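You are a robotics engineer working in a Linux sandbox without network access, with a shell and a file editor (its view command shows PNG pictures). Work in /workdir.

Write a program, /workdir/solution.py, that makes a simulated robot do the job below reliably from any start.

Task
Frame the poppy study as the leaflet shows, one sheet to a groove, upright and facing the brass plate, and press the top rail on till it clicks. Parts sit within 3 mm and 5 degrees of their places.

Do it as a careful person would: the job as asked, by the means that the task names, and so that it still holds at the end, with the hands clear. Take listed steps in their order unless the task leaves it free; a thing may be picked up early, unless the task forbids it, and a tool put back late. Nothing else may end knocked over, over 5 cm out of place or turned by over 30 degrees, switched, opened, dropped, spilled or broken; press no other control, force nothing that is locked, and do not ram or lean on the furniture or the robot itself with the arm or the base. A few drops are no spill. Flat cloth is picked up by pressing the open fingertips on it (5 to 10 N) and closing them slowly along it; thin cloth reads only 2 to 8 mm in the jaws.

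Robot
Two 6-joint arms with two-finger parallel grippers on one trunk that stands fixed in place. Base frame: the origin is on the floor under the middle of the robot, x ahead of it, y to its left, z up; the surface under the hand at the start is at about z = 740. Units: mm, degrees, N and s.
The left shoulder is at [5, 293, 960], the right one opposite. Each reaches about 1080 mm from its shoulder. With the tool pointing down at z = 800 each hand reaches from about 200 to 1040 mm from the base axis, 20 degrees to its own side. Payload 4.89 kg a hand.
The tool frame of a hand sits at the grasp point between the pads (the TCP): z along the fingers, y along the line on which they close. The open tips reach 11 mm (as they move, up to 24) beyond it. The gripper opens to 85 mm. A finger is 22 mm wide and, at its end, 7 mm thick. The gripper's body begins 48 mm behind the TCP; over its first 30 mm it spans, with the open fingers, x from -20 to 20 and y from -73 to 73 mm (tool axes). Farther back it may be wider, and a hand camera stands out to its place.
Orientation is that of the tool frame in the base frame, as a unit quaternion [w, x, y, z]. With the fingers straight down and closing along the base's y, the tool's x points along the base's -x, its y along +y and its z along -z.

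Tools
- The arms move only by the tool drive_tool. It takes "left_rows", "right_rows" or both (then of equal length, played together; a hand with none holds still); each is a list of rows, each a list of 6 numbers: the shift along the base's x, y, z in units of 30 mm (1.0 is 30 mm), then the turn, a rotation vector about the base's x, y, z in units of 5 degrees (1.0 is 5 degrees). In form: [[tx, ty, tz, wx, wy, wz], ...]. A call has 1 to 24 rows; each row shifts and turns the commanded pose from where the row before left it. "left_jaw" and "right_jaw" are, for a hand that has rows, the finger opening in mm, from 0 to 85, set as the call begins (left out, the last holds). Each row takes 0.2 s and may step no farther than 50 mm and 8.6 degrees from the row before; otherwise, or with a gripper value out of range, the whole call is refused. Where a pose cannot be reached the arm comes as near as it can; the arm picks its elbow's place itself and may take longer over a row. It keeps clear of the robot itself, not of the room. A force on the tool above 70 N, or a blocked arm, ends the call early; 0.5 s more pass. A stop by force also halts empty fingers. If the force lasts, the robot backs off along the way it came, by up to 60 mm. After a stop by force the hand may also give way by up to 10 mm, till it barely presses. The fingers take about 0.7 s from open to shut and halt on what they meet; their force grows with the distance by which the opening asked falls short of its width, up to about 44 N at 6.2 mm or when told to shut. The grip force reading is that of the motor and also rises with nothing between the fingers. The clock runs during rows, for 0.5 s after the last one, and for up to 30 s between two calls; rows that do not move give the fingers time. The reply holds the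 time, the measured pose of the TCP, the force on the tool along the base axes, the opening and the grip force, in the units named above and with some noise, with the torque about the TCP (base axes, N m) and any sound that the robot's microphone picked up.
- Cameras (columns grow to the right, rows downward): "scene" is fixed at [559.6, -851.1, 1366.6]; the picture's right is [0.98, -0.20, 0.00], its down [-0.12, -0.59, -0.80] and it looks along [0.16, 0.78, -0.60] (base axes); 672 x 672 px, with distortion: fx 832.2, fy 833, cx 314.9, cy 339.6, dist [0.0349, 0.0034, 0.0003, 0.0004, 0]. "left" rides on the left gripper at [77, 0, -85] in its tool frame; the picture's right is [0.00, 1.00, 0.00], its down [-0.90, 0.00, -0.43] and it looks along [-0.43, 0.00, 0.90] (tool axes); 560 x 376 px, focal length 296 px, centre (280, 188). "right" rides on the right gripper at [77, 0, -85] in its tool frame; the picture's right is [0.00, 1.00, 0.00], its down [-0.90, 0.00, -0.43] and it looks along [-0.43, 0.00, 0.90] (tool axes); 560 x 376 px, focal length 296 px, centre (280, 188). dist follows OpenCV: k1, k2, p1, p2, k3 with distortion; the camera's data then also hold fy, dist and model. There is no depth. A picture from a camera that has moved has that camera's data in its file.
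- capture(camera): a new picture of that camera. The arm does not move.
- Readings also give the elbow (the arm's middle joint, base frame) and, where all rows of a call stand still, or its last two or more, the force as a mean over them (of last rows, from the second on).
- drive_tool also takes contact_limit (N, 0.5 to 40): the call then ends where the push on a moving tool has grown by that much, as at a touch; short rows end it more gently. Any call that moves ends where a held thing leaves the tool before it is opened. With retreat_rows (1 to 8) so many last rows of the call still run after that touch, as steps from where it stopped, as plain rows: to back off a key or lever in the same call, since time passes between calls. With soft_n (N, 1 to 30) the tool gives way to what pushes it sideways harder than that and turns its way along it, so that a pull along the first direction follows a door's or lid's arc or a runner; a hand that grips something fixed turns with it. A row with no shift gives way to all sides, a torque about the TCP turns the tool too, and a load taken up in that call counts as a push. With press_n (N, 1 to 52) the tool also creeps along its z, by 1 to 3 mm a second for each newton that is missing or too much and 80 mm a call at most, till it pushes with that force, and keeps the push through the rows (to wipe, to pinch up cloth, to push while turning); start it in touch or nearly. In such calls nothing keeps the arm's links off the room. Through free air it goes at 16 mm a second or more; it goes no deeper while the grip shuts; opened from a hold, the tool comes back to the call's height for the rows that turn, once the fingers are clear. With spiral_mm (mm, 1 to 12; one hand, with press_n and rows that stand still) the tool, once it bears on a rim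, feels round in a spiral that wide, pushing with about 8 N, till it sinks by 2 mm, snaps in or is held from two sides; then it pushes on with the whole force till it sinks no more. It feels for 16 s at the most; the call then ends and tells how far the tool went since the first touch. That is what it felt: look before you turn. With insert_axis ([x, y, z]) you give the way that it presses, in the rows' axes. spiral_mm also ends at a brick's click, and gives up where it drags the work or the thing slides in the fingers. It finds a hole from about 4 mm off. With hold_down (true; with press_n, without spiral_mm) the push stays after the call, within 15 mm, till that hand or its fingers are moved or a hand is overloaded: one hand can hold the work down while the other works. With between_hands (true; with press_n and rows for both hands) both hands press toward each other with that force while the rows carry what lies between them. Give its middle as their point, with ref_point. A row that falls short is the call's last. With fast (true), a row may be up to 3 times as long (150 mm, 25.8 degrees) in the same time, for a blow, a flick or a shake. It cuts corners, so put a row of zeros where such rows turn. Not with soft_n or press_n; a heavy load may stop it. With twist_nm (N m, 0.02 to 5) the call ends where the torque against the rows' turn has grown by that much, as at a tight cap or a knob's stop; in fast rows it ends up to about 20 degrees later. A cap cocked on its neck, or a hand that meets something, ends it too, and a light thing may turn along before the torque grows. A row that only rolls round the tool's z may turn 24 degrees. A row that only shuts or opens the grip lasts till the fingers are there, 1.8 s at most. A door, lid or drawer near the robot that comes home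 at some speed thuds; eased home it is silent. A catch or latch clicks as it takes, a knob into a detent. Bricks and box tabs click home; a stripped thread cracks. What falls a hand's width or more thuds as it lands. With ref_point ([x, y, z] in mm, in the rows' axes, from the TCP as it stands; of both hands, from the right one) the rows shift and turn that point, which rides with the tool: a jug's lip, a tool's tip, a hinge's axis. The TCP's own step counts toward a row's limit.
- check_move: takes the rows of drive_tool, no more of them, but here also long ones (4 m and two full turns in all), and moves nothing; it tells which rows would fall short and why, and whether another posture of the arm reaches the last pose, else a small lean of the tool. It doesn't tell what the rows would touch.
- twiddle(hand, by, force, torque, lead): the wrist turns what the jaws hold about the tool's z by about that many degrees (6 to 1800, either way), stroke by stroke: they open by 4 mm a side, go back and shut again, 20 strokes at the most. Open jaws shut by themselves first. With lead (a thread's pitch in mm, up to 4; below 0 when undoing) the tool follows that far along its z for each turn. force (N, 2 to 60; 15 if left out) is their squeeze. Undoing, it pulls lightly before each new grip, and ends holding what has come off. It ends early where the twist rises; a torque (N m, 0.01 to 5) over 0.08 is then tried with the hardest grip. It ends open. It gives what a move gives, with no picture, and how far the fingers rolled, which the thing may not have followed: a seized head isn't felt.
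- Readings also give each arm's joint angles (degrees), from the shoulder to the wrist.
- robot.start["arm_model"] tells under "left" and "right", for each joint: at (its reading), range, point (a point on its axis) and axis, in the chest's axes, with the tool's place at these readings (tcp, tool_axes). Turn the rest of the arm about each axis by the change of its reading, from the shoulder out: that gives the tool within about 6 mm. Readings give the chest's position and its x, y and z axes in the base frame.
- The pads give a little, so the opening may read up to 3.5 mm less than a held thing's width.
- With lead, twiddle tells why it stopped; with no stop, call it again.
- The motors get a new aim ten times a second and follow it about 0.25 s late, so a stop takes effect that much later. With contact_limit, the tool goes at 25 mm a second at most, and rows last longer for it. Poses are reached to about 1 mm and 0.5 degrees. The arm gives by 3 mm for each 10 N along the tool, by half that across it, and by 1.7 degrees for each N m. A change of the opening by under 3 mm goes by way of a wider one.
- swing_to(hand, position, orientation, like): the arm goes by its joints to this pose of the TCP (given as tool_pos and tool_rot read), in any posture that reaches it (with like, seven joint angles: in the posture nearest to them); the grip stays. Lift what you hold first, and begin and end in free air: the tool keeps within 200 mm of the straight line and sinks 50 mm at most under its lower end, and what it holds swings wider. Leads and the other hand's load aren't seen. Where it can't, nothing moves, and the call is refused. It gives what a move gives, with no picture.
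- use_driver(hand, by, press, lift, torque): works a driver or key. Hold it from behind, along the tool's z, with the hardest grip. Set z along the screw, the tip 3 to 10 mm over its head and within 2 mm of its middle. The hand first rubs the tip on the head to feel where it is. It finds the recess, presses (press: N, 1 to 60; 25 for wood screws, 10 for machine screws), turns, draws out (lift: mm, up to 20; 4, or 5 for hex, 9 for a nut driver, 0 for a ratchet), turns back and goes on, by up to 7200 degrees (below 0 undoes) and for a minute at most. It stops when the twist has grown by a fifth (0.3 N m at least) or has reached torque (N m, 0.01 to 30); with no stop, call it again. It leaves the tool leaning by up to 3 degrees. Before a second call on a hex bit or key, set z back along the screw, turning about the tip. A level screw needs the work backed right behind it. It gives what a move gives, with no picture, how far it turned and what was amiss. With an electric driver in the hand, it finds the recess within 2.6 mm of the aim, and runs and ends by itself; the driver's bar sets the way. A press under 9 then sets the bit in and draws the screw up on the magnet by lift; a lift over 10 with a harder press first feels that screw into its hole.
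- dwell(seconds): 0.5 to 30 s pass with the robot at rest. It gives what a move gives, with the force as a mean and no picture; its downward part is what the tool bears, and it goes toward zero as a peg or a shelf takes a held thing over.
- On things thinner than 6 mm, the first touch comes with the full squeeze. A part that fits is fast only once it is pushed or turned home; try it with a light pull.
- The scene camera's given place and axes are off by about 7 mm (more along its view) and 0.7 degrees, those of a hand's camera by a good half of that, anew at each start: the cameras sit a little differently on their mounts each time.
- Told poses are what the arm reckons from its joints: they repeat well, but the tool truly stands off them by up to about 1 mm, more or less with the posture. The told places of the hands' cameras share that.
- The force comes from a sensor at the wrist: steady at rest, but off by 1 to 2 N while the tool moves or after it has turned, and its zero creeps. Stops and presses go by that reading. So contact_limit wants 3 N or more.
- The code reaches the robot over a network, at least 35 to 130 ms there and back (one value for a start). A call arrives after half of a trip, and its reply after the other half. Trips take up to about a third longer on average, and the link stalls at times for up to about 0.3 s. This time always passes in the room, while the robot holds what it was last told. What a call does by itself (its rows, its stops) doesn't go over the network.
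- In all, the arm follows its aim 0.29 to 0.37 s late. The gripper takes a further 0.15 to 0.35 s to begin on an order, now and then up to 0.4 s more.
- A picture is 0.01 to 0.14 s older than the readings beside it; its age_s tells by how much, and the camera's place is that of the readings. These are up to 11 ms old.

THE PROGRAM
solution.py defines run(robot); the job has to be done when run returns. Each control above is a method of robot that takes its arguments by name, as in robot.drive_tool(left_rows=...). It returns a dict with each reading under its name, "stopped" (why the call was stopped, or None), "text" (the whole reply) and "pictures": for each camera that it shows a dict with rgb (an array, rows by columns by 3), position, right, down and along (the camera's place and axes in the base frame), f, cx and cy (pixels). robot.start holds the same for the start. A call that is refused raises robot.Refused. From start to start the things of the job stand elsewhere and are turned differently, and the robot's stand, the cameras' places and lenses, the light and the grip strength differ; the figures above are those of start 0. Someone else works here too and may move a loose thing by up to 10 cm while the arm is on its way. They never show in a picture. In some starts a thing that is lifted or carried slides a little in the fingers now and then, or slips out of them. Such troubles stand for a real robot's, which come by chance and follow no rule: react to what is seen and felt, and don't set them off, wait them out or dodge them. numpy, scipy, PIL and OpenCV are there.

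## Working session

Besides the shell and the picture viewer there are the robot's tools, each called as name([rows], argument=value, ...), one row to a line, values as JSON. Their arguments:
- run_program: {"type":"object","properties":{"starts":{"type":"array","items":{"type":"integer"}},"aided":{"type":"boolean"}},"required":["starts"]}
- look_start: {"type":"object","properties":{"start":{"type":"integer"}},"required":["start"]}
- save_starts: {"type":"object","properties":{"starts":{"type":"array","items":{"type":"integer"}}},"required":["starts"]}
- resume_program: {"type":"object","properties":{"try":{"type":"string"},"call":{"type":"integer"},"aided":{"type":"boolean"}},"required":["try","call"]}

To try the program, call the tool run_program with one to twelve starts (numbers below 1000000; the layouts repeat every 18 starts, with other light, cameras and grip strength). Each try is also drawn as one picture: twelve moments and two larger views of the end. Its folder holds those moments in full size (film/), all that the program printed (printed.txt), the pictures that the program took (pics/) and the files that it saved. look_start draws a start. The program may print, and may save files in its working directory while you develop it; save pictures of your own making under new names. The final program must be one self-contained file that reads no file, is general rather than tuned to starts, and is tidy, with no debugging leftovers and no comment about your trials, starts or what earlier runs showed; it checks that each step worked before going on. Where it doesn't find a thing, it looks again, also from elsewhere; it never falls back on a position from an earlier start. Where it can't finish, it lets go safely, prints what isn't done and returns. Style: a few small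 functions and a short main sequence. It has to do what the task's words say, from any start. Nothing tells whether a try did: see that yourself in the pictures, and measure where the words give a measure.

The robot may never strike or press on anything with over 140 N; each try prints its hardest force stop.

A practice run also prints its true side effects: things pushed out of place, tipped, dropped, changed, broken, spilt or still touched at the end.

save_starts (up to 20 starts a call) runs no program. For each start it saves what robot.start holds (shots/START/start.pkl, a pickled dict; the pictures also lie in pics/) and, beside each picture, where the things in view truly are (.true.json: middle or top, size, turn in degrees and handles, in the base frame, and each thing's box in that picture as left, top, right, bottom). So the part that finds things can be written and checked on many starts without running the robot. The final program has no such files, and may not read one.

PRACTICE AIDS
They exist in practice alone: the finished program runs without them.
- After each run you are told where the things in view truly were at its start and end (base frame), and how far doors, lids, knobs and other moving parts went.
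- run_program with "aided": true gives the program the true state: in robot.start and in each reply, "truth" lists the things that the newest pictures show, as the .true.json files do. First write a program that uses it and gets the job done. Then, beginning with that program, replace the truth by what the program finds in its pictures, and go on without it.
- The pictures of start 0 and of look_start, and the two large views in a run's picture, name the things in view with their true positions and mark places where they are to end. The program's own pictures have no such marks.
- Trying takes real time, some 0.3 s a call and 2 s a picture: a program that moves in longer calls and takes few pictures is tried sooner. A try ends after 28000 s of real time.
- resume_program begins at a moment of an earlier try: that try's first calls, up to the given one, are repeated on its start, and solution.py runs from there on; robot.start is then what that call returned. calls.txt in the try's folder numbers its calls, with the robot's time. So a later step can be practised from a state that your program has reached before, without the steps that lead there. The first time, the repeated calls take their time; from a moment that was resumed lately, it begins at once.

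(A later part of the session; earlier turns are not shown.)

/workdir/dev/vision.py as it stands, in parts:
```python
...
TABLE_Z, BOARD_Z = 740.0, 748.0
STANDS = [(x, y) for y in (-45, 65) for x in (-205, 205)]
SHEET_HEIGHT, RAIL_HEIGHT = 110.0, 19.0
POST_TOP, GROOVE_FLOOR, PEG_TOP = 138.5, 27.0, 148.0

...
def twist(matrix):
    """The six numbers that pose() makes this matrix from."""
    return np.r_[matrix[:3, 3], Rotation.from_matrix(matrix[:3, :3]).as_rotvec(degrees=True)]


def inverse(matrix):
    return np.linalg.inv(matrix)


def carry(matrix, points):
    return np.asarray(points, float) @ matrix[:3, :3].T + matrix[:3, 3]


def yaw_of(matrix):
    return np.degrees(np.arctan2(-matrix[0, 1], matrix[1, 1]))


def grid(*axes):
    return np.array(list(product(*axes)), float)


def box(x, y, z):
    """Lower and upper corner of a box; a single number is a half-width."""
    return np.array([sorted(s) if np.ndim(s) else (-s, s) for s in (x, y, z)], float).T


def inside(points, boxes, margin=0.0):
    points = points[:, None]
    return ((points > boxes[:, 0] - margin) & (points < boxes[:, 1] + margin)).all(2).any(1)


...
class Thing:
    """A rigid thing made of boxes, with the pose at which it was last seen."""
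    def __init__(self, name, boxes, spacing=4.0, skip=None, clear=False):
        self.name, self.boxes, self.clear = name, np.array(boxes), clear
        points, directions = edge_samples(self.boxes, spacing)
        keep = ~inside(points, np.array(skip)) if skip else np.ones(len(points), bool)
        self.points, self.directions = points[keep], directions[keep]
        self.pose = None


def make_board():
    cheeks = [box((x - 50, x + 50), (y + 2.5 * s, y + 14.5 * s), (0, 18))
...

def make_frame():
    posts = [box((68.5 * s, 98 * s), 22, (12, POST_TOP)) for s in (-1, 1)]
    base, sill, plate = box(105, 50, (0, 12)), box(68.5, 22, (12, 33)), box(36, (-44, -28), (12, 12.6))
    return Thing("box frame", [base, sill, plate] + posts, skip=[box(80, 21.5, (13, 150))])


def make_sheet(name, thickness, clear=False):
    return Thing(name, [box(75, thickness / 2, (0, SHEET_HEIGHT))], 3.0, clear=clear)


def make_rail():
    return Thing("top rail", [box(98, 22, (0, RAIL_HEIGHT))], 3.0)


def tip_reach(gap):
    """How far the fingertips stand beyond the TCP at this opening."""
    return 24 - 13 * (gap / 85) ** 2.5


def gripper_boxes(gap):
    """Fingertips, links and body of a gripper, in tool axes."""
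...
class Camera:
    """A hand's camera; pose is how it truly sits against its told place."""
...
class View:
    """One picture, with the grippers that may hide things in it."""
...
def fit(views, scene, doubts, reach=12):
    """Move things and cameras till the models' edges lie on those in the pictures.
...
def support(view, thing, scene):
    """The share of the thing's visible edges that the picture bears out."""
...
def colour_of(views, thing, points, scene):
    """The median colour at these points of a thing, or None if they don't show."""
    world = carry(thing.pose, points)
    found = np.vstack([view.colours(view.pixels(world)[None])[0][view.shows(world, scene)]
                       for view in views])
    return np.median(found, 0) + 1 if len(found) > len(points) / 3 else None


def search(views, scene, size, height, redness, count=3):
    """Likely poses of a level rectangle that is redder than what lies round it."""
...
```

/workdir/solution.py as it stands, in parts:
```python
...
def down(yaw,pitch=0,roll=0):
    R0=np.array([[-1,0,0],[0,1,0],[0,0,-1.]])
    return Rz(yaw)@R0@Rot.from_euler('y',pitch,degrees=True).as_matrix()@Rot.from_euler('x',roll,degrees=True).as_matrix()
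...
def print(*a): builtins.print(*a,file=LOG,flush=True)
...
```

```bash
cd /workdir; python3 - <<'EOF'
s=open('dev/vision.py').read()
s=s.replace("138.5, 27.0, 148.0","138.0, 27.0, 148.0")
a=s.index("def make_frame");b=s.index("def make_sheet")
s=s[:a]+'''def make_frame():
    posts = [box((69 * s, 98 * s), 22, (14, POST_TOP)) for s in (-1, 1)]
    base, sill, plate = box(105, 50, (0, 14)), box(69, 22, (14, 32)), box(35, (-44, -28), (14, 14.6))
    return Thing("box frame", [base, sill, plate] + posts, skip=[box(80, 21.5, (15, 150))])


'''+s[b:]
open('dev/vision.py','w').write(s)
EOF
cat > dev/task.py <<'EOF'


# ---------------------------------------------------------------- hands

class Failure(Exception):
    """A step could not be done."""


class Slipped(Exception):
    """The held part has left the fingers."""


def downward(position, heading=0.0, pitch=0.0):
    """A tool pose with the fingers pointing down, then pitched back toward the camera's side."""
    return pose(position, (0, 0, heading)) @ pose(turn=(0, 180 + pitch, 0))


def aimed(target, distance, heading=0.0, tilt=SIGHT):
    """The tool pose whose camera looks at the target, tilted that far from straight down."""
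    tool = downward((0, 0, 0), heading, SIGHT - tilt)
    sight = np.array([-np.sin(np.radians(SIGHT)), 0, np.cos(np.radians(SIGHT))])
    return pose(target - carry(tool, CAMERA_AT + distance * sight)) @ tool


def raised(place, by):
    return pose((0, 0, by)) @ place


def at_height(place, z):
    return raised(place, z - place[2, 3])


def rows_between(start, end, step):
    """Rows for a straight move whose heading never passes through the wrist's dead side."""
    ends = [(yaw_of(p), twist(pose(turn=(0, 0, -yaw_of(p))) @ p @ inverse(downward((0, 0, 0))))[3:])
            for p in (start, end)]
    swing = np.hypot(ends[1][0] - ends[0][0], np.linalg.norm(ends[1][1] - ends[0][1]))
    shift = end[:3, 3] - start[:3, 3]
    count = int(max(np.linalg.norm(shift) / step, swing / 8)) + 1
    turns = [pose(turn=(0, 0, yaw)) @ pose(turn=lean) for yaw, lean in
             zip(np.linspace(ends[0][0], ends[1][0], count + 1),
                 np.linspace(ends[0][1], ends[1][1], count + 1))]
    return [[*shift / count / 30, *twist(after @ inverse(before))[3:] / 5]
            for before, after in zip(turns, turns[1:])]


class Hand:
    """One arm with its gripper and camera, and the part that it holds."""

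    def __init__(self, robot, side, readings):
        self.robot, self.side, self.readings = robot, side, readings
        self.camera = Camera()
        self.part, self.hold, self.heard = None, None, ""

    @property
    def pose(self):
        tool = pose(self.readings[f"{self.side}_tool_pos"])
        tool[:3, :3] = Rotation.from_quat(np.roll(self.readings[f"{self.side}_tool_rot"], -1)).as_matrix()
        return tool

    @property
    def gap(self):
        return self.readings[f"{self.side}_finger_gap"]

    def drive(self, rows, jaw=None, **limits):
        """Play the rows; tell whether they ran to their end."""
        if jaw is not None:
            limits[f"{self.side}_jaw"] = jaw
        for first in range(0, len(rows), 24):
            reply = self.robot.drive_tool(**{f"{self.side}_rows": rows[first:first + 24]}, **limits)
            self.readings.update(reply)
            self.heard += "".join(line for line in reply["text"].splitlines() if "heard" in line)
            if self.part:
                self.part.pose = self.pose @ self.hold
                if self.gap < self.part.width / 2:
                    self.part = None
                    raise Slipped
            if reply["stopped"]:
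                return False
        return True

    def reach(self, target, step=5.0, force=5.0):
        """Move gently; tell whether the hand got there without touching anything."""
        return self.drive(rows_between(self.pose, target, step), contact_limit=force)

    def move(self, target, step=40.0, jaw=None):
        """Move through free air."""
        for _ in range(2):
            self.drive(rows_between(self.pose, target, step) + [STILL], jaw)
            if np.linalg.norm(twist(inverse(target) @ self.pose) * (1, 1, 1, 2, 2, 2)) < 6:
                return
        raise Failure(f"the {self.side} hand cannot get to {target[:3, 3].round()}")

    def travel(self, target, jaw=None):
        """Go over the top of everything on the board."""
        height = CARRY_Z if self.part else CLEAR_Z
        if self.pose[2, 3] < height - 3:
            self.move(at_height(self.pose, height))
        if target[2, 3] < height:
            self.move(at_height(target, height), jaw=jaw)
        self.move(target, jaw=jaw)

    def grasp(self, part):
        self.drive([STILL] * 5, jaw=0)
        if abs(self.gap - part.width) > 2 + part.width / 10:
            raise Slipped
        self.part, self.hold = part, inverse(self.pose) @ part.pose

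    def release(self, opening):
        self.part = None
        self.drive([STILL] * 4, jaw=opening)


# ---------------------------------------------------------------- finding things

class Bench:
    """The two hands and what is known of the things before them."""

    def __init__(self, robot):
        self.robot, readings = robot, dict(robot.start)
        self.hand, self.watcher = Hand(robot, "right", readings), Hand(robot, "left", readings)
        self.board, self.frame, self.rail = make_board(), make_frame(), make_rail()
        self.sheets = [make_sheet("backing board", 4), make_sheet("poppy study", 4),
                       make_sheet("window mount", 3), make_sheet("glass pane", 3, clear=True)]

    def scene(self, *but):
        """The things whose places are known."""
        things = [self.board, self.frame, self.rail, *self.sheets]
        return [thing for thing in things if thing.pose is not None and thing not in but]

    def look(self, hand, tool=None, jaw=None):
        if tool is not None:
            hand.travel(tool, jaw)
        picture = self.robot.capture(camera=hand.side)["pictures"][hand.side]
        return View(picture, hand.camera,
                    [(h.pose, gripper_boxes(h.gap)) for h in (self.hand, self.watcher)])

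    def park_watcher(self):
        if np.linalg.norm(self.watcher.pose[:3, 3] - PARK) > 10:
            self.watcher.travel(downward(PARK))


def find_from_above(bench, thing, size, height, redness, doubt, rolls=(0,)):
    """Search the table for a thing, from more and more places till it is found."""
    bench.park_watcher()
    views = []
    for x, y in VANTAGES:
        views = views[-1:] + [bench.look(bench.hand, aimed((x, y, BOARD_Z), 470, tilt=8))]
        if len(views) < 2:
            continue
        scene = bench.scene(thing)
        hiding = [other for other in scene if other is not bench.board]
        guesses = [guess @ pose(turn=(0, 0, yaw)) @ pose(turn=(roll, 0, 0))
                   for guess in search(views, hiding, size, height, redness)
                   for yaw in (0, 180) for roll in rolls]
        if best_fit(views, scene, thing, guesses, doubt) > GOOD:
            return views
    thing.pose = None
    raise Failure(f"the {thing.name} is not to be seen")


def find_frame(bench):
    return find_from_above(bench, bench.frame, (210, 100), 14, 0.23, LEVEL)


def survey(bench):
    """Find board and frame, learn how the right camera sits, and tell the sheets apart."""
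    hand, board, frame = bench.hand, bench.board, bench.frame
    for _ in range(3):
        board.pose = frame.pose = None
        views = find_from_above(bench, board, (600, 260), 0, -0.03, LEVEL) + find_frame(bench)
        front = (yaw_of(board.pose) + 180) % 180 - 90
        fronts = [bench.look(hand, aimed(carry(board.pose, (x, 10, 60)), 340, front, 35))
                  for x in (-150, 150)]
        turned = [bench.look(hand, aimed(carry(frame.pose, (0, 0, 70)), 300, heading))
                  for heading in (70, -70)]
        for reach in (14, 4):
            fit(views[-2:] + fronts + turned, [board, frame],
                {board: LEVEL, frame: LEVEL, hand.camera: MOUNT}, reach)
        if min(support(view, frame, [board, frame]) for view in views[-2:] + turned) > GOOD:
            return name_sheets(bench, fronts)
    raise Failure("the pictures of the frame do not agree")


def stand_guesses(stand):
    return [stand @ pose((x, 0, 0), (lean, 0, 0)) for x in (0, -20, 20) for lean in (0, -4, 4)]


def name_sheets(bench, views):
    """Tell by the colour of its face which sheet is in which stand, and which way the study faces."""
    probe, scene = make_sheet("sheet", 4), [bench.board, bench.frame]
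    band = grid(np.linspace(-60, 60, 25), (-2.5,), (98, 101, 104))
    white = colour_of(views, bench.board, grid(np.linspace(-290, 290, 59), (-90, 10), (0.5,)), scene)
    stands, costs = [bench.board.pose @ pose((x, y, 0)) for x, y in STANDS], []
    for stand in stands:
        best_fit(views, scene, probe, stand_guesses(stand), IN_STAND)
        colour = colour_of(views, probe, band, scene)
        if colour is None or white is None:
            raise Failure("a stand is hidden")
        red, green, blue = np.log(colour / white)
        looks = np.array([green / 3, red - green, blue - green])
        costs.append([np.linalg.norm(looks - face) for face in FACES])
    costs = np.array(costs)
    table = np.c_[costs[:, 0], costs[:, 1:3].min(1), costs[:, 3], np.full(4, 0.2)]
    for k, n in zip(*linear_sum_assignment(table)):
        backward = n == 1 and costs[k, 2] < costs[k, 1]
        bench.sheets[n].pose = stands[k] @ pose(turn=(0, 0, 180 * backward))
        bench.sheets[n].stand = bench.sheets[n].pose


# ---------------------------------------------------------------- setting a held part on its seat

def watch_frame(bench):
    """Bring the left camera to where it sees the frame most nearly from its front or back."""
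    headings = np.arange(-95, -24, 5)
    facing = np.abs(np.sin(np.radians(headings - yaw_of(bench.frame.pose))))
    tool = aimed(carry(bench.frame.pose, (0, 0, 130)), 330, headings[facing.argmax()], 55)
    if np.linalg.norm(twist(inverse(tool) @ bench.watcher.pose)) > 10:
        bench.watcher.travel(tool)


def measure(bench, part):
    """Measure the frame and the held part together; tell whether the frame is still there."""
    hand, watcher, frame, board = bench.hand, bench.watcher, bench.frame, bench.board
    watch_frame(bench)
    side, top = bench.look(watcher), bench.look(hand)
    before, scene = frame.pose, bench.scene()
    fit([side], scene, {board: FIXED, watcher.camera: MOUNT}, 14)
    fit([side, top], scene, {board: NEARLY, frame: LEVEL, watcher.camera: NEARLY_MOUNT})
    if support(side, frame, scene) < GOOD:
        frame.pose = before
        return False
    guesses = [part.pose @ pose((0, 0, -slide)) for slide in (0, 10, 20)]
    if best_fit([side], scene, part, guesses, IN_HAND) < FAIR:
        raise Failure(f"the {part.name} is not to be seen in the fingers")
    fit([side, top], scene, {frame: NEARLY, part: IN_HAND, watcher.camera: NEARLY_MOUNT}, 3)
    hand.hold = inverse(hand.pose) @ part.pose
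    return True


def misfit(part, place):
    """How far the lower corners of the part are from where they would be at this place."""
    corners = grid((-75, 75), (0,), (0,))
    return np.linalg.norm(carry(part.pose, corners) - carry(place, corners), axis=1).max()


def line_up(bench, part, seat, gate):
    """Bring the held part right over its seat, with its foot at the gate's height over the frame's."""
    hand, frame = bench.hand, bench.frame

    def place(height):
        return frame.pose @ at_height(seat, height)

    for _ in range(3):
        hand.travel(place(PEG_TOP + 30) @ inverse(hand.hold))
        if not measure(bench, part):
            find_frame(bench)
            continue
        hand.move(place(gate + 15) @ inverse(hand.hold), step=10)
        if hand.reach(place(gate) @ inverse(hand.hold)) and measure(bench, part):
            for _ in range(4):
                if misfit(part, place(gate)) < 0.7:
                    break
                hand.move(place(gate) @ inverse(hand.hold))
            return
    raise Failure(f"the {part.name} cannot be lined up with the frame")


def nearer_way_round(tool, final):
    """The tool pose or its half turn, whichever keeps the wrist far from its stops at both ends."""
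    def strain(place):
        return max(abs(yaw_of(place)), abs(yaw_of(final @ place)))
    return min(tool, tool @ HALF_TURN, key=strain)


# ---------------------------------------------------------------- sheets

def pick_sheet(bench, sheet, seat):
    """Take the sheet from its stand by the middle of its top edge."""
    hand, board = bench.hand, bench.board
    bench.park_watcher()
    grip = downward((0, 0, SHEET_HEIGHT + tip_reach(0) - GRIP_DEPTH))
    to_seat = bench.frame.pose @ seat @ inverse(sheet.stand)
    tool = nearer_way_round(sheet.stand @ grip, to_seat)
    front = (yaw_of(sheet.stand) + 180) % 180 - 90
    views = [bench.look(hand, aimed(carry(sheet.stand, (0, 0, 55)), 290, front, 35)),
             bench.look(hand, raised(tool, 85), jaw=30)]
    stand = inverse(board.pose) @ sheet.stand
    fit(views, bench.scene(), {board: NEARLY}, 4)
    sheet.stand = board.pose @ stand
    if best_fit(views, bench.scene(), sheet, stand_guesses(sheet.stand), IN_STAND) < GOOD:
        raise Failure(f"the {sheet.name} is not in its stand")
    sheet.pose = sheet.stand @ pose(((inverse(sheet.stand) @ sheet.pose)[0, 3], 0, 0))
    tool = nearer_way_round(sheet.pose @ grip, to_seat)
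    hand.move(raised(tool, GRIP_DEPTH + 8), step=20)
    if not hand.reach(tool):
        raise Slipped
    hand.grasp(sheet)
    hand.move(at_height(hand.pose, CARRY_Z), step=20)


def lower_sheet(bench, sheet, seat, first):
    """Slide the held sheet down its groove as far as the fingers can go; tell whether it went."""
    hand, frame = bench.hand, bench.frame
    line_up(bench, sheet, seat, POST_TOP + 4)
    if not hand.reach(raised(hand.pose, -16), step=3, force=4):
        return False
    seated = frame.pose @ seat @ inverse(hand.hold)
    tips_clear = frame.pose[2, 3] + POST_TOP + tip_reach(0) + 1
    hand.reach(at_height(hand.pose, seated[2, 3] if first else tips_clear), force=8)
    if (inverse(frame.pose) @ sheet.pose)[2, 3] > GROOVE_FLOOR + GRIP_DEPTH + 8:
        return False
    return support(bench.look(hand), frame, bench.scene()) > FAIR


def feel_seated(bench, sheet, seat):
    """Tap the sheet's top edge with shut fingers to check that it is right down."""
    hand = bench.hand
    level = (bench.frame.pose @ seat)[2, 3] + SHEET_HEIGHT + tip_reach(0)
    hand.move(at_height(hand.pose, level + GRIP_DEPTH + 15))
    hand.drive([STILL] * 3, jaw=0)
    for force in (4, 10):
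        hand.reach(at_height(hand.pose, level - 4), force=force)
        if hand.pose[2, 3] < level + 2.5:
            return
    raise Failure(f"the {sheet.name} sticks out of its groove")


def frame_sheet(bench, sheet, groove):
    hand, frame, seat = bench.hand, bench.frame, pose((0, groove, GROOVE_FLOOR))
    for _ in range(TRIES):
        try:
            if not hand.part:
                pick_sheet(bench, sheet, seat)
            if lower_sheet(bench, sheet, seat, first=groove == GROOVES[0]):
                break
        except Slipped:
            hand.release(30)
    else:
        raise Failure(f"the {sheet.name} does not go into its groove")
    hand.release(20)
    sheet.pose = None
    if not sheet.clear:
        frame.boxes = np.vstack([frame.boxes, sheet.boxes + seat[:3, 3]])
    feel_seated(bench, sheet, seat)


# ---------------------------------------------------------------- top rail

def grip_is_clear(tool, opening, obstacles):
    """Whether the gripper, open or shut on the rail, keeps off the table and these things."""
    solids = [*gripper_boxes(opening), *gripper_boxes(44)[:2], box((50, 105), 25, (-120, -55))]
    points = carry(tool, np.vstack([grid(*np.linspace(*solid, 5).T) for solid in solids]))
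    return points[:, 2].min() > TABLE_Z + 1.5 and not any(
        inside(carry(inverse(thing.pose), points), thing.boxes, 1.5).any() for thing in obstacles)


def plan_rail_grip(bench):
    """The deepest, most central grip across the rail that has room, and the opening for it."""
    options = product((62, 54), range(-70, 71, 5), np.arange(1.5, 11), (0, 180))
    for opening, along, height, heading in sorted(
            options, key=lambda o: abs(o[1]) / 8 + o[2] - o[0] / 8):
        tool = bench.rail.pose @ downward((along, 0, height + tip_reach(44)), heading)
        if abs(yaw_of(tool)) < 115 and grip_is_clear(tool, opening, bench.scene(bench.rail)):
            return tool, opening
    raise Failure("there is no room for the fingers beside the top rail")


def pick_rail(bench):
    hand, rail = bench.hand, bench.rail
    find_from_above(bench, rail, (196, 44), RAIL_HEIGHT - 2, 0.23, LYING, rolls=(0, -12, 12))
    tool, opening = plan_rail_grip(bench)
    middle = carry(rail.pose, (0, 0, RAIL_HEIGHT))
    views = [bench.look(hand, aimed(middle, 270, yaw_of(tool) / 2, 30)),
             bench.look(hand, downward(middle + (0, 0, 150), yaw_of(tool)), jaw=opening)]
    fit(views, bench.scene(), {bench.board: NEARLY, rail: LYING}, 8)
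    if min(support(view, rail, bench.scene()) for view in views) < GOOD:
        raise Slipped
    tool, opening = plan_rail_grip(bench)
    above = tool @ pose((0, 0, -45))
    hand.move(at_height(above, hand.pose[2, 3]), jaw=opening)
    hand.move(above, step=20)
    if support(bench.look(hand), rail, bench.scene()) < FAIR or not hand.reach(tool):
        raise Slipped
    hand.grasp(rail)
    hand.move(raised(hand.pose, 170), step=20)


def rail_seat(bench):
    """The rail's place on the posts, whichever way round is nearer for the wrist."""
    seat = pose((0, 0, POST_TOP))
    return min(seat, seat @ HALF_TURN,
               key=lambda s: abs(yaw_of(bench.frame.pose @ s @ inverse(bench.hand.hold))))


def press_rail(bench):
    """Set the held rail on the pegs and press; tell whether it has clicked."""
    hand = bench.hand
    line_up(bench, bench.rail, rail_seat(bench), PEG_TOP + 4)
    hand.heard = ""
    hand.reach(raised(hand.pose, -17), step=3, force=6)
    for force in (10, 18, 28):
        if "snap" in hand.heard:
            break
        hand.drive([STILL] * 6, press_n=force)
    return "snap" in hand.heard


def fit_rail(bench):
    hand, rail, frame = bench.hand, bench.rail, bench.frame
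    for _ in range(TRIES):
        try:
            if not hand.part:
                pick_rail(bench)
            if press_rail(bench):
                break
        except Slipped:
            hand.release(62)
    else:
        raise Failure("the top rail does not click on")
    seat = rail_seat(bench)
    hand.release(62)
    hand.move(at_height(hand.pose, CARRY_Z))
    rail.pose = frame.pose @ seat
    views = [bench.look(bench.watcher), bench.look(hand)]
    fit(views, bench.scene(), {frame: NEARLY, rail: LYING}, 6)
    if misfit(rail, frame.pose @ seat) > 2.5:
        raise Failure("the top rail does not sit flush on the posts")


def run(robot):
    bench = Bench(robot)
    try:
        survey(bench)
        for sheet, groove in zip(bench.sheets, GROOVES):
            frame_sheet(bench, sheet, groove)
        fit_rail(bench)
        print("The study is framed and the top rail has clicked on.")
    except (Failure, robot.Refused) as problem:
        print(f"Not finished: {problem}.")
    bench.park_watcher()
EOF
python3 - <<'EOF'
s=open('/workdir/dev/vision.py').read()
s=s.replace("POST_TOP, GROOVE_FLOOR, PEG_TOP = 138.0, 27.0, 148.0\n","""POST_TOP, GROOVE_FLOOR, PEG_TOP = 138.0, 27.0, 148.0
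GROOVES = (13.5, 4.5, -4.5, -13.5)
# Faces against the board's wood (brightness, red, blue): backing, the study's sky and back, mount.
FACES = [(-0.42, -0.1, 0.28), (0.0, -0.25, 0.45), (-0.2, 0.03, 0.05), (0.03, -0.08, 0.15)]

CAMERA_AT, SIGHT = np.array([77.0, 0.0, -85.0]), 15.0
VANTAGES = [(640, -260), (770, -260), (700, -450), (700, -70), (600, -260), (820, -260)]
PARK, CLEAR_Z, CARRY_Z = (450, 300, 1100), 990.0, 1035.0
GRIP_DEPTH, TRIES, STILL = 28.0, 8, [0.0] * 6
HALF_TURN = np.diag([-1.0, -1.0, 1.0, 1.0])

# Shares of a thing's edges that a picture must bear out.
GOOD, FAIR = 0.55, 0.35
# How far a pose may be off: three shifts and three turns, in the thing's own axes.
FIXED = (0.01,) * 6
LEVEL, NEARLY = (10, 10, 3, 0.01, 0.01, 3), (1, 1, 0.5, 0.01, 0.01, 0.2)
MOUNT, NEARLY_MOUNT = (5, 5, 5, 1, 1, 1), (1, 1, 1, 0.2, 0.2, 0.2)
IN_STAND, IN_HAND, LYING = (10, 0.5, 0.5, 3, 0.3, 0.5), (8, 0.3, 8, 0.2, 3, 0.2), (10, 10, 4, 8, 3, 3)
""")
s=s.replace("""        self.pose = None


def make_board""","""        self.width = np.ptp(self.boxes[0, :, 1])
        self.pose = self.stand = None


def make_board""")
open('/workdir/dev/vision.py','w').write(s)
EOF
cat > dev/tail.py <<'EOF'


# ======== DEBUG TAIL ========
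import pickle, builtins, time, traceback
np.set_printoptions(precision=2, suppress=True, linewidth=200)
_LOG = open('log.txt', 'w'); _TR = {}; _V = []; _B = []; _D = [0]
def _log(*a): builtins.print(' ' * _D[0] + ' '.join(str(x) for x in a), file=_LOG, flush=True)
def _show(t):
    if t.pose is None: return t.name + ' None'
    y = yaw_of(t.pose)
    return f'{t.name} mid{carry(t.pose, (0, 0, t.boxes[:, 1, 2].max() / 2))} yaw {y:.2f} tilt{twist(pose(turn=(0, 0, -y)) @ t.pose)[3:5]}'
def _upd(r):
    for t in r.get('truth') or []:
        if 'size' in t:
            v = (t['centre'], t['yaw'], t['tilt'], t['foot_top_z'])
            if _TR.get(t['name']) != v: _log('      *', t['name'], v)
            _TR[t['name']] = v
class _Robot:
    def __init__(s, r): s.r = r; s.start = r.start; s.Refused = r.Refused; s.n = 0; _upd(r.start)
    def __getattr__(s, k): return getattr(s.r, k)
    def capture(s, **k):
        r = s.r.capture(**k); s.n += 1; s.pic = r['pictures'][k['camera']]; _upd(r); return r
    def drive_tool(s, **k):
        l = s.r.drive_tool(**k); s.n += 1
        for h in ('left', 'right'):
            if h + '_rows' not in k: continue
            T = np.eye(4); T[:3, :3] = Rotation.from_quat(np.roll(l[h + '_tool_rot'], -1)).as_matrix()
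            extra = [x for x in l['text'].split('\n') if not x.startswith(('left', 'right', 'chest', 'time', 'stopped'))]
            _log(f'#{s.n}', l['time_s'], h[0], l[h + '_tool_pos'], round(yaw_of(T), 1), 'F', l[h + '_wrist_force'], 'gap', l[h + '_finger_gap'], l[h + '_finger_force'],
                 {a: b for a, b in k.items() if 'rows' not in a} or '', ('STOP ' + l['stopped'].split(':', 1)[-1][:45]) if l['stopped'] else '', extra or '')
        _upd(l); return l
_look = Bench.look
def _look2(self, hand, tool=None, jaw=None):
    v = _look(self, hand, tool, jaw); v.n = len(_V); _log('view', v.n, hand.side)
    if not _B: _B.append(self)
    _V.append(dict(pic=self.robot.pic, hand=hand.side, grippers=v.grippers, truth=dict(_TR), view=v, cam=hand.camera.pose, poses={t.name: t.pose for t in self.scene()}))
    return v
Bench.look = _look2
def _wrap(name, after=None):
    f = globals()[name]
    def g(*a, **k):
        names = [x.name for x in a if isinstance(x, Thing)]
        if not after: _log('==', name, *names); _D[0] += 1
        try:
            r = f(*a, **k)
        except Exception as e:
            _log('!!', name, repr(e)); raise
        finally:
            if not after: _D[0] -= 1
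        if after: after(r, *a, **k)
        elif isinstance(r, (bool, np.bool_)): _log('->', name, r)
        return r
    globals()[name] = g
_Q = [0]
_bf = best_fit
def best_fit(views, scene, thing, guesses, *a, **k):
    _Q[0] += 1; r = _bf(views, scene, thing, guesses, *a, **k); _Q[0] -= 1
    _log('best_fit', [v.n for v in views], len(guesses), f'{r:.2f}', _show(thing)); return r
def _afit(r, views, scene, doubts, *a, **k):
    if _Q[0]: return
    _Q[0] += 1
    for i in doubts:
        _log('fit', [v.n for v in views], *((_show(i), np.array([support(v, i, scene) for v in views])) if isinstance(i, Thing) else ('cam', twist(i.pose))))
    _Q[0] -= 1
    for v in views: _V[v.n].update(cam=v.camera.pose, poses={t.name: t.pose for t in scene})
_wrap('fit', _afit)
_wrap('support', lambda r, v, t, s: _Q[0] or _log('support', v.n, t.name, f'{r:.2f}'))
_wrap('misfit', lambda r, p, q: _log('misfit', f'{r:.2f}', twist(inverse(q) @ p.pose)))
_wrap('colour_of', lambda r, v, t, *a: _log('colour', t.name, r))
for _n in TRACE:
    if _n in globals(): _wrap(_n)
_run = run
def run(robot):
    try: _run(_Robot(robot))
    finally:
        _log('cpu', time.process_time())
        pickle.dump([{k: x for k, x in v.items() if k != 'view'} for v in _V], open('views.pkl', 'wb'))
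EOF
cat > dev/mk.sh <<'EOF'
#!/bin/bash
cd /workdir
cat dev/vision.py dev/task.py > dev/sol.py
if [ "$1" = clean ]; then cp dev/sol.py solution.py; else
(cat dev/sol.py; echo; echo "TRACE='$(cat dev/trace.txt)'.split()"; cat dev/tail.py) > solution.py; fi
python3 -c "import ast;ast.parse(open('solution.py').read())"; wc -l dev/sol.py
EOF
echo "survey find_from_above name_sheets measure line_up pick_sheet lower_sheet feel_seated frame_sheet pick_rail press_rail fit_rail" > dev/trace.txt
chmod +x dev/mk.sh; dev/mk.sh
```

```text
768 dev/sol.py
```

run_program(starts=[3], aided=true)

```text
start 3: the program ran to its end; ended at 370 s after 255 calls; force stops 0; side effects: none; picture: runs/008_start3/film.png
truly, at the start (base frame, mm): box frame middle [722.0, -250.0, 822.0], turned -90.0 degrees; glass pane middle [637.0, -45.0, 803.0], turned -90.0 degrees; window mount middle [751.0, -455.0, 803.0], turned -90.0 degrees; poppy study middle [637.0, -455.0, 803.0], turned -90.0 degrees; backing board middle [747.0, -45.0, 803.0], turned -90.0 degrees; top rail middle [585.0, -265.0, 757.0], turned -61.0 degrees; framing board middle [682.0, -250.0, 753.0], turned -90.0 degrees; yellow painting shirt middle [671.0, 385.0, 764.0], its own corners (two of the hem, then the upper outer ends) [[647.0, 412.0, 741.0], [634.0, 364.0, 742.0], [696.0, 294.0, 741.0], [576.0, 463.0, 743.0]], the middle of its top edge [674.0, 426.0, 741.0], 25% lying open
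truly, at the end (base frame, mm): box frame middle [723.0, -250.0, 822.0], turned -90.0 degrees; glass pane middle [709.0, -250.0, 830.0], turned -90.0 degrees; window mount middle [719.0, -249.0, 830.0], turned -90.0 degrees; poppy study middle [728.0, -249.0, 830.0], turned -90.0 degrees; top rail middle [723.0, -250.0, 896.0], turned -90.0 degrees; framing board middle [682.0, -250.0, 753.0], turned -90.0 degrees; frame leaflet middle [972.0, -361.0, 873.0], turned -91.0 degrees; yellow painting shirt middle [671.0, 385.0, 764.0], its own corners (two of the hem, then the upper outer ends) [[647.0, 412.0, 741.0], [634.0, 364.0, 742.0], [696.0, 294.0, 741.0], [576.0, 463.0, 743.0]], the middle of its top edge [674.0, 426.0, 741.0], 25% lying open
The study is framed and the top rail has clicked on.
```

```bash
cd /workdir; grep -v '^ *view' runs/008_start3/log.txt | cut -c1-170 | head -130
```

```text
      * box frame ([722.0, -250.0, 822.0], -90.0, 0, [748.0, 896.0])
      * glass pane ([637.0, -45.0, 803.0], -90.0, 0, [748.0, 858.0])
      * window mount ([751.0, -455.0, 803.0], -90.0, 4, [748.0, 858.0])
      * poppy study ([637.0, -455.0, 803.0], -90.0, 0, [748.0, 858.0])
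      * backing board ([747.0, -45.0, 803.0], -90.0, 0, [748.0, 858.0])
      * top rail ([585.0, -265.0, 757.0], -61.0, 0, [748.0, 767.0])
      * framing board ([682.0, -250.0, 753.0], -90.0, 0, [740.0, 766.0])
== survey
 == find_from_above framing board
  #1 2.3 l [449.6, 299.4, 1099.8] 0.1 F [0.0, -0.5, -0.4] gap 85.2 0.1   
  #2 4.4 r [640.2, -260.2, 1119.3] 0.1 F [-0.2, 0.0, 0.1] gap 85.2 0.0   
  #4 6.3 r [770.4, -260.1, 1119.2] 0.1 F [0.1, -0.1, 0.3] gap 85.2 0.0   
        * frame leaflet ([972.0, -361.0, 873.0], -91.0, 0, [740.0, 1005.0])
  best_fit [0, 1] 6 0.86 framing board mid[ 677.95 -256.98  757.67] yaw -89.51 tilt[-0. -0.]
 == find_from_above box frame
  #6 9.1 r [640.9, -260.4, 1120.6] -0.5 F [0.3, -0.2, 0.2] gap 85.2 0.0   
  #8 10.9 r [770.1, -260.1, 1119.4] 0.1 F [-0.3, 0.0, 0.6] gap 85.2 0.1   
  best_fit [2, 3] 6 0.92 box frame mid[ 718.37 -255.51  817.89] yaw -89.50 tilt[-0. -0.]
 #10 14.3 r [593.3, -107.2, 1033.9] 0.7 F [0.8, 0.1, 0.2] gap 85.2 0.1   
 #12 16.9 r [596.1, -407.9, 1033.8] 0.4 F [0.5, 0.5, -0.3] gap 85.2 0.1   
 #14 19.9 r [717.3, -255.7, 1023.2] 69.9 F [-1.6, -0.8, -0.8] gap 85.2 0.2   
 #16 24.5 r [717.7, -256.1, 1023.3] -70.0 F [1.3, 0.3, 0.7] gap 85.2 0.1   
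 fit [2, 3, 4, 5, 6, 7] framing board mid[ 682.03 -250.12  755.7 ] yaw -89.93 tilt[-0. -0.] [0.84 0.9  0.77 0.81 0.81 0.9 ]
 fit [2, 3, 4, 5, 6, 7] box frame mid[ 722.32 -249.91  816.97] yaw -89.95 tilt[-0. -0.] [0.9  0.93 0.93 0.95 0.96 0.99]
 fit [2, 3, 4, 5, 6, 7] cam [ 5.43  2.11  2.99 -0.16  0.01  0.45]
 fit [2, 3, 4, 5, 6, 7] framing board mid[ 682.04 -250.12  755.67] yaw -89.93 tilt[-0. -0.] [0.84 0.9  0.77 0.81 0.81 0.9 ]
 fit [2, 3, 4, 5, 6, 7] box frame mid[ 722.32 -249.91  816.95] yaw -89.95 tilt[0. 0.] [0.9  0.93 0.94 0.95 0.96 0.99]
 fit [2, 3, 4, 5, 6, 7] cam [ 5.44  2.09  3.   -0.16  0.01  0.45]
 support 2 box frame 0.90
 support 3 box frame 0.93
 support 6 box frame 0.96
 support 7 box frame 0.99
 == name_sheets
  colour framing board [177.64 152.95 126.84]
  best_fit [4, 5] 9 0.97 sheet mid[637.02 -45.19 801.85] yaw -90.12 tilt[-0.11 -0.03]
  colour sheet [159.27 145.23 105.29]
  best_fit [4, 5] 9 0.96 sheet mid[ 637.44 -455.19  801.9 ] yaw -89.73 tilt[-0.13  0.07]
  colour sheet [111.26 138.05 174.42]
  best_fit [4, 5] 9 0.95 sheet mid[747.3  -44.88 801.73] yaw -90.06 tilt[-0.26  0.01]
  colour sheet [43.76 42.35 42.48]
  best_fit [4, 5] 9 0.98 sheet mid[ 751.35 -454.73  801.81] yaw -90.13 tilt[-4.03  0.06]
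  colour sheet [171.39 167.12 153.86]
== frame_sheet backing board
 == pick_sheet backing board
  #18 29.0 r [681.7, -45.1, 990.4] 0.1 F [0.3, 0.2, 0.0] gap 85.2 0.0   
  #19 30.1 r [681.7, -45.2, 985.2] -0.0 F [0.4, 0.1, 0.7] gap 85.2 0.0   
  #21 31.4 r [681.9, -45.2, 990.6] -0.0 F [0.7, 0.3, -0.6] gap 85.2 0.0   
  #22 34.7 r [747.1, -44.7, 989.1] -89.8 F [1.8, 1.0, 0.6] gap 30.0 0.1 {'right_jaw': 30}  
  #23 36.0 r [746.8, -45.4, 937.7] -89.8 F [1.9, 0.6, 1.1] gap 30.0 0.0 {'right_jaw': 30}  
  fit [8, 9] framing board mid[ 682.3  -250.56  755.72] yaw -89.93 tilt[ 0. -0.] [0.95 0.91]
  best_fit [8, 9] 9 0.99 backing board mid[747.36 -44.81 802.24] yaw -89.87 tilt[-0.03  0.05]
  #25 38.0 r [746.6, -44.5, 889.0] -89.8 F [2.1, 0.2, 1.0] gap 30.0 0.1   
  #26 40.3 r [747.8, -45.2, 852.9] -89.8 F [-0.3, -0.1, 0.1] gap 30.0 0.1 {'contact_limit': 5.0}  
  #27 42.6 r [747.6, -45.1, 852.8] -90.2 F [-0.4, 0.3, -0.1] gap 3.9 37.2 {'right_jaw': 0}  
        * backing board ([748.0, -45.0, 803.0], -90.0, 0, [748.0, 858.0])
  #28 45.5 r [748.1, -45.2, 1035.4] -90.3 F [-0.1, 0.5, -0.7] gap 3.9 37.2   
        * backing board ([748.0, -45.0, 985.0], -90.0, 0, [930.0, 1041.0])
 == lower_sheet backing board
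  == line_up backing board
   #29 47.6 r [735.9, -249.7, 1034.3] -89.8 F [-0.5, -0.3, -0.8] gap 3.9 36.5   
         * backing board ([736.0, -249.0, 985.0], -90.0, 0, [929.0, 1040.0])
   #30 48.7 r [736.6, -250.6, 1032.0] -90.3 F [-0.2, 0.2, -0.3] gap 3.9 37.2   
         * backing board ([737.0, -250.0, 982.0], -90.0, 0, [927.0, 1037.0])
   == measure backing board
    #31 52.3 l [579.8, -183.8, 1052.1] -25.1 F [0.1, 1.7, -1.0] gap 85.2 0.2   
          * backing board ([737.0, -250.0, 982.0], -90.0, 0, [927.0, 1038.0])
    fit [10] framing board mid[ 682.3  -250.56  755.72] yaw -89.93 tilt[ 0. -0.] [0.97]
    fit [10] cam [ 3.26 -1.08  1.82 -0.57 -0.08  0.23]
    fit [10, 11] framing board mid[ 682.27 -250.87  755.66] yaw -89.90 tilt[ 0. -0.] [0.94 0.86]
    fit [10, 11] box frame mid[ 722.49 -249.89  816.16] yaw -90.00 tilt[0. 0.] [0.93 0.97]
    fit [10, 11] cam [ 2.96 -0.87  2.44 -0.53 -0.07  0.21]
    support 10 box frame 0.93
    best_fit [10] 3 0.99 backing board mid[ 736.37 -249.93  981.71] yaw -90.12 tilt[0.24 0.25]
    fit [10, 11] box frame mid[ 722.49 -249.99  816.23] yaw -90.01 tilt[0. 0.] [0.94 0.97]
    fit [10, 11] backing board mid[ 736.51 -250.31  981.79] yaw -90.13 tilt[0.43 0.35] [0.99 0.63]
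    fit [10, 11] cam [ 2.46 -0.62  2.44 -0.51 -0.02  0.25]
   -> measure True
   #34 54.2 r [735.8, -249.8, 1009.8] -90.3 F [0.1, -0.1, -0.5] gap 3.9 37.1   
         * backing board ([736.0, -250.0, 960.0], -90.0, 0, [905.0, 1015.0])
   #35 55.7 r [736.8, -250.3, 994.3] -90.3 F [-0.4, 0.1, -0.4] gap 3.9 36.9 {'contact_limit': 5.0}  
         * backing board ([737.0, -250.0, 944.0], -90.0, 0, [889.0, 1000.0])
   == measure backing board
          * backing board ([737.0, -250.0, 945.0], -90.0, 0, [889.0, 1000.0])
    fit [12] framing board mid[ 682.27 -250.87  755.66] yaw -89.90 tilt[ 0. -0.] [0.96]
    fit [12] cam [ 1.99 -1.7   2.97 -0.63 -0.02  0.25]
    fit [12, 13] framing board mid[ 682.   -250.68  755.59] yaw -89.88 tilt[ 0. -0.] [0.96 0.83]
    fit [12, 13] box frame mid[ 722.19 -250.27  816.11] yaw -89.96 tilt[0. 0.] [0.93 0.95]
    fit [12, 13] cam [ 2.03 -1.36  2.66 -0.56  0.01  0.23]
    support 12 box frame 0.93
    best_fit [12] 3 0.94 backing board mid[ 736.47 -250.61  943.68] yaw -90.16 tilt[ 0.08 -0.22]
    fit [12, 13] box frame mid[ 722.19 -250.38  816.19] yaw -89.96 tilt[0. 0.] [0.93 0.95]
    fit [12, 13] backing board mid[ 736.68 -250.89  943.83] yaw -90.21 tilt[-0.09 -0.14] [0.93 0.79]
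    fit [12, 13] cam [ 1.74 -0.94  2.58 -0.52  0.03  0.23]
   -> measure True
   misfit 1.49 [ 0.65  0.91 -0.36 -0.09 -0.14 -0.25]
   #38 57.2 r [736.1, -249.7, 994.3] -89.8 F [-0.1, 0.9, -0.2] gap 3.9 37.3   
         * backing board ([735.0, -250.0, 944.0], -90.0, 1, [889.0, 1000.0])
   misfit 0.89 [-0.55 -0.38 -0.36 -0.42  0.19  0.24]
   #39 58.4 r [735.9, -249.9, 995.0] -89.8 F [0.1, 0.5, -1.0] gap 3.9 36.0   
         * backing board ([736.0, -250.0, 945.0], -90.0, 0, [890.0, 1001.0])
   misfit 0.66 [ 0.25  0.01  0.34 -0.09 -0.13  0.24]
  #40 60.3 r [735.3, -250.1, 979.3] -89.8 F [-0.2, 0.0, -0.5] gap 3.9 36.8 {'contact_limit': 4}  
        * backing board ([735.0, -250.0, 929.0], -90.0, 0, [874.0, 984.0])
  #41 65.0 r [735.7, -250.3, 880.1] -89.8 F [0.1, -0.6, 1.0] gap 3.9 36.6 {'contact_limit': 8}  
        * backing board ([736.0, -250.0, 830.0], -90.0, 0, [775.0, 885.0])
  support 14 box frame 0.95
 -> lower_sheet True
 #43 67.0 r [735.8, -250.2, 879.1] -89.8 F [-0.2, 0.2, 0.0] gap 20.1 0.1 {'right_jaw': 20}  
 == feel_seated backing board
  #44 68.3 r [735.4, -250.1, 951.3] -89.8 F [0.4, 0.0, -0.5] gap 20.1 0.0   
  #45 70.0 r [735.4, -250.2, 951.2] -89.8 F [-0.4, 0.0, -0.7] gap 0.0 32.9 {'right_jaw': 0}  
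  #46 72.9 r [735.4, -250.2, 908.1] -89.8 F [0.0, 0.0, 1.2] gap 0.0 30.9 {'contact_limit': 4} STOP  the force on the tool changed by as much as  
== frame_sheet poppy study
 == pick_sheet poppy study
  #47 76.4 l [449.7, 299.2, 1099.4] 0.2 F [-0.1, -0.3, -0.2] gap 85.2 0.1   
  #48 77.9 r [735.2, -250.2, 990.4] -89.8 F [0.1, -0.1, 0.0] gap 0.0 32.9   
  #49 81.2 r [572.1, -454.7, 990.0] -0.3 F [-1.0, 0.2, -1.4] gap 0.0 32.7   
  #50 82.4 r [572.5, -455.9, 985.4] 0.4 F [-1.4, -0.2, -0.8] gap 0.0 33.2   
  #52 83.6 r [572.3, -456.0, 990.4] 0.4 F [-1.3, -0.7, -1.3] gap 0.0 33.4   
  #53 86.9 r [637.3, -454.9, 990.8] -90.0 F [-0.5, 0.1, -0.1] gap 30.0 0.1 {'right_jaw': 30}  
  #54 88.2 r [637.6, -455.1, 937.0] -89.9 F [-0.4, 0.3, 0.3] gap 30.0 0.1 {'right_jaw': 30}  
  fit [15, 16] framing board mid[ 682.28 -249.8   755.85] yaw -89.89 tilt[ 0. -0.] [0.9  0.96]
  best_fit [15, 16] 9 0.99 poppy study mid[ 637.65 -454.68  802.35] yaw -89.99 tilt[0.22 0.09]
  #56 90.1 r [637.3, -454.6, 889.1] -89.9 F [0.2, -0.3, 0.5] gap 30.0 0.1   
  #57 92.4 r [637.2, -454.4, 853.2] -89.9 F [0.3, 0.5, -0.6] gap 30.0 0.0 {'contact_limit': 5.0}  
  #58 94.7 r [637.1, -454.5, 853.2] -89.9 F [-0.6, 0.7, 0.0] gap 3.9 36.8 {'right_jaw': 0}  
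  #59 97.6 r [636.5, -454.3, 1035.2] -89.9 F [-0.6, 0.4, -0.7] gap 3.9 36.8   
        * poppy study ([637.0, -455.0, 985.0], -90.0, 0, [930.0, 1040.0])
 == lower_sheet poppy study
  == line_up poppy study
```

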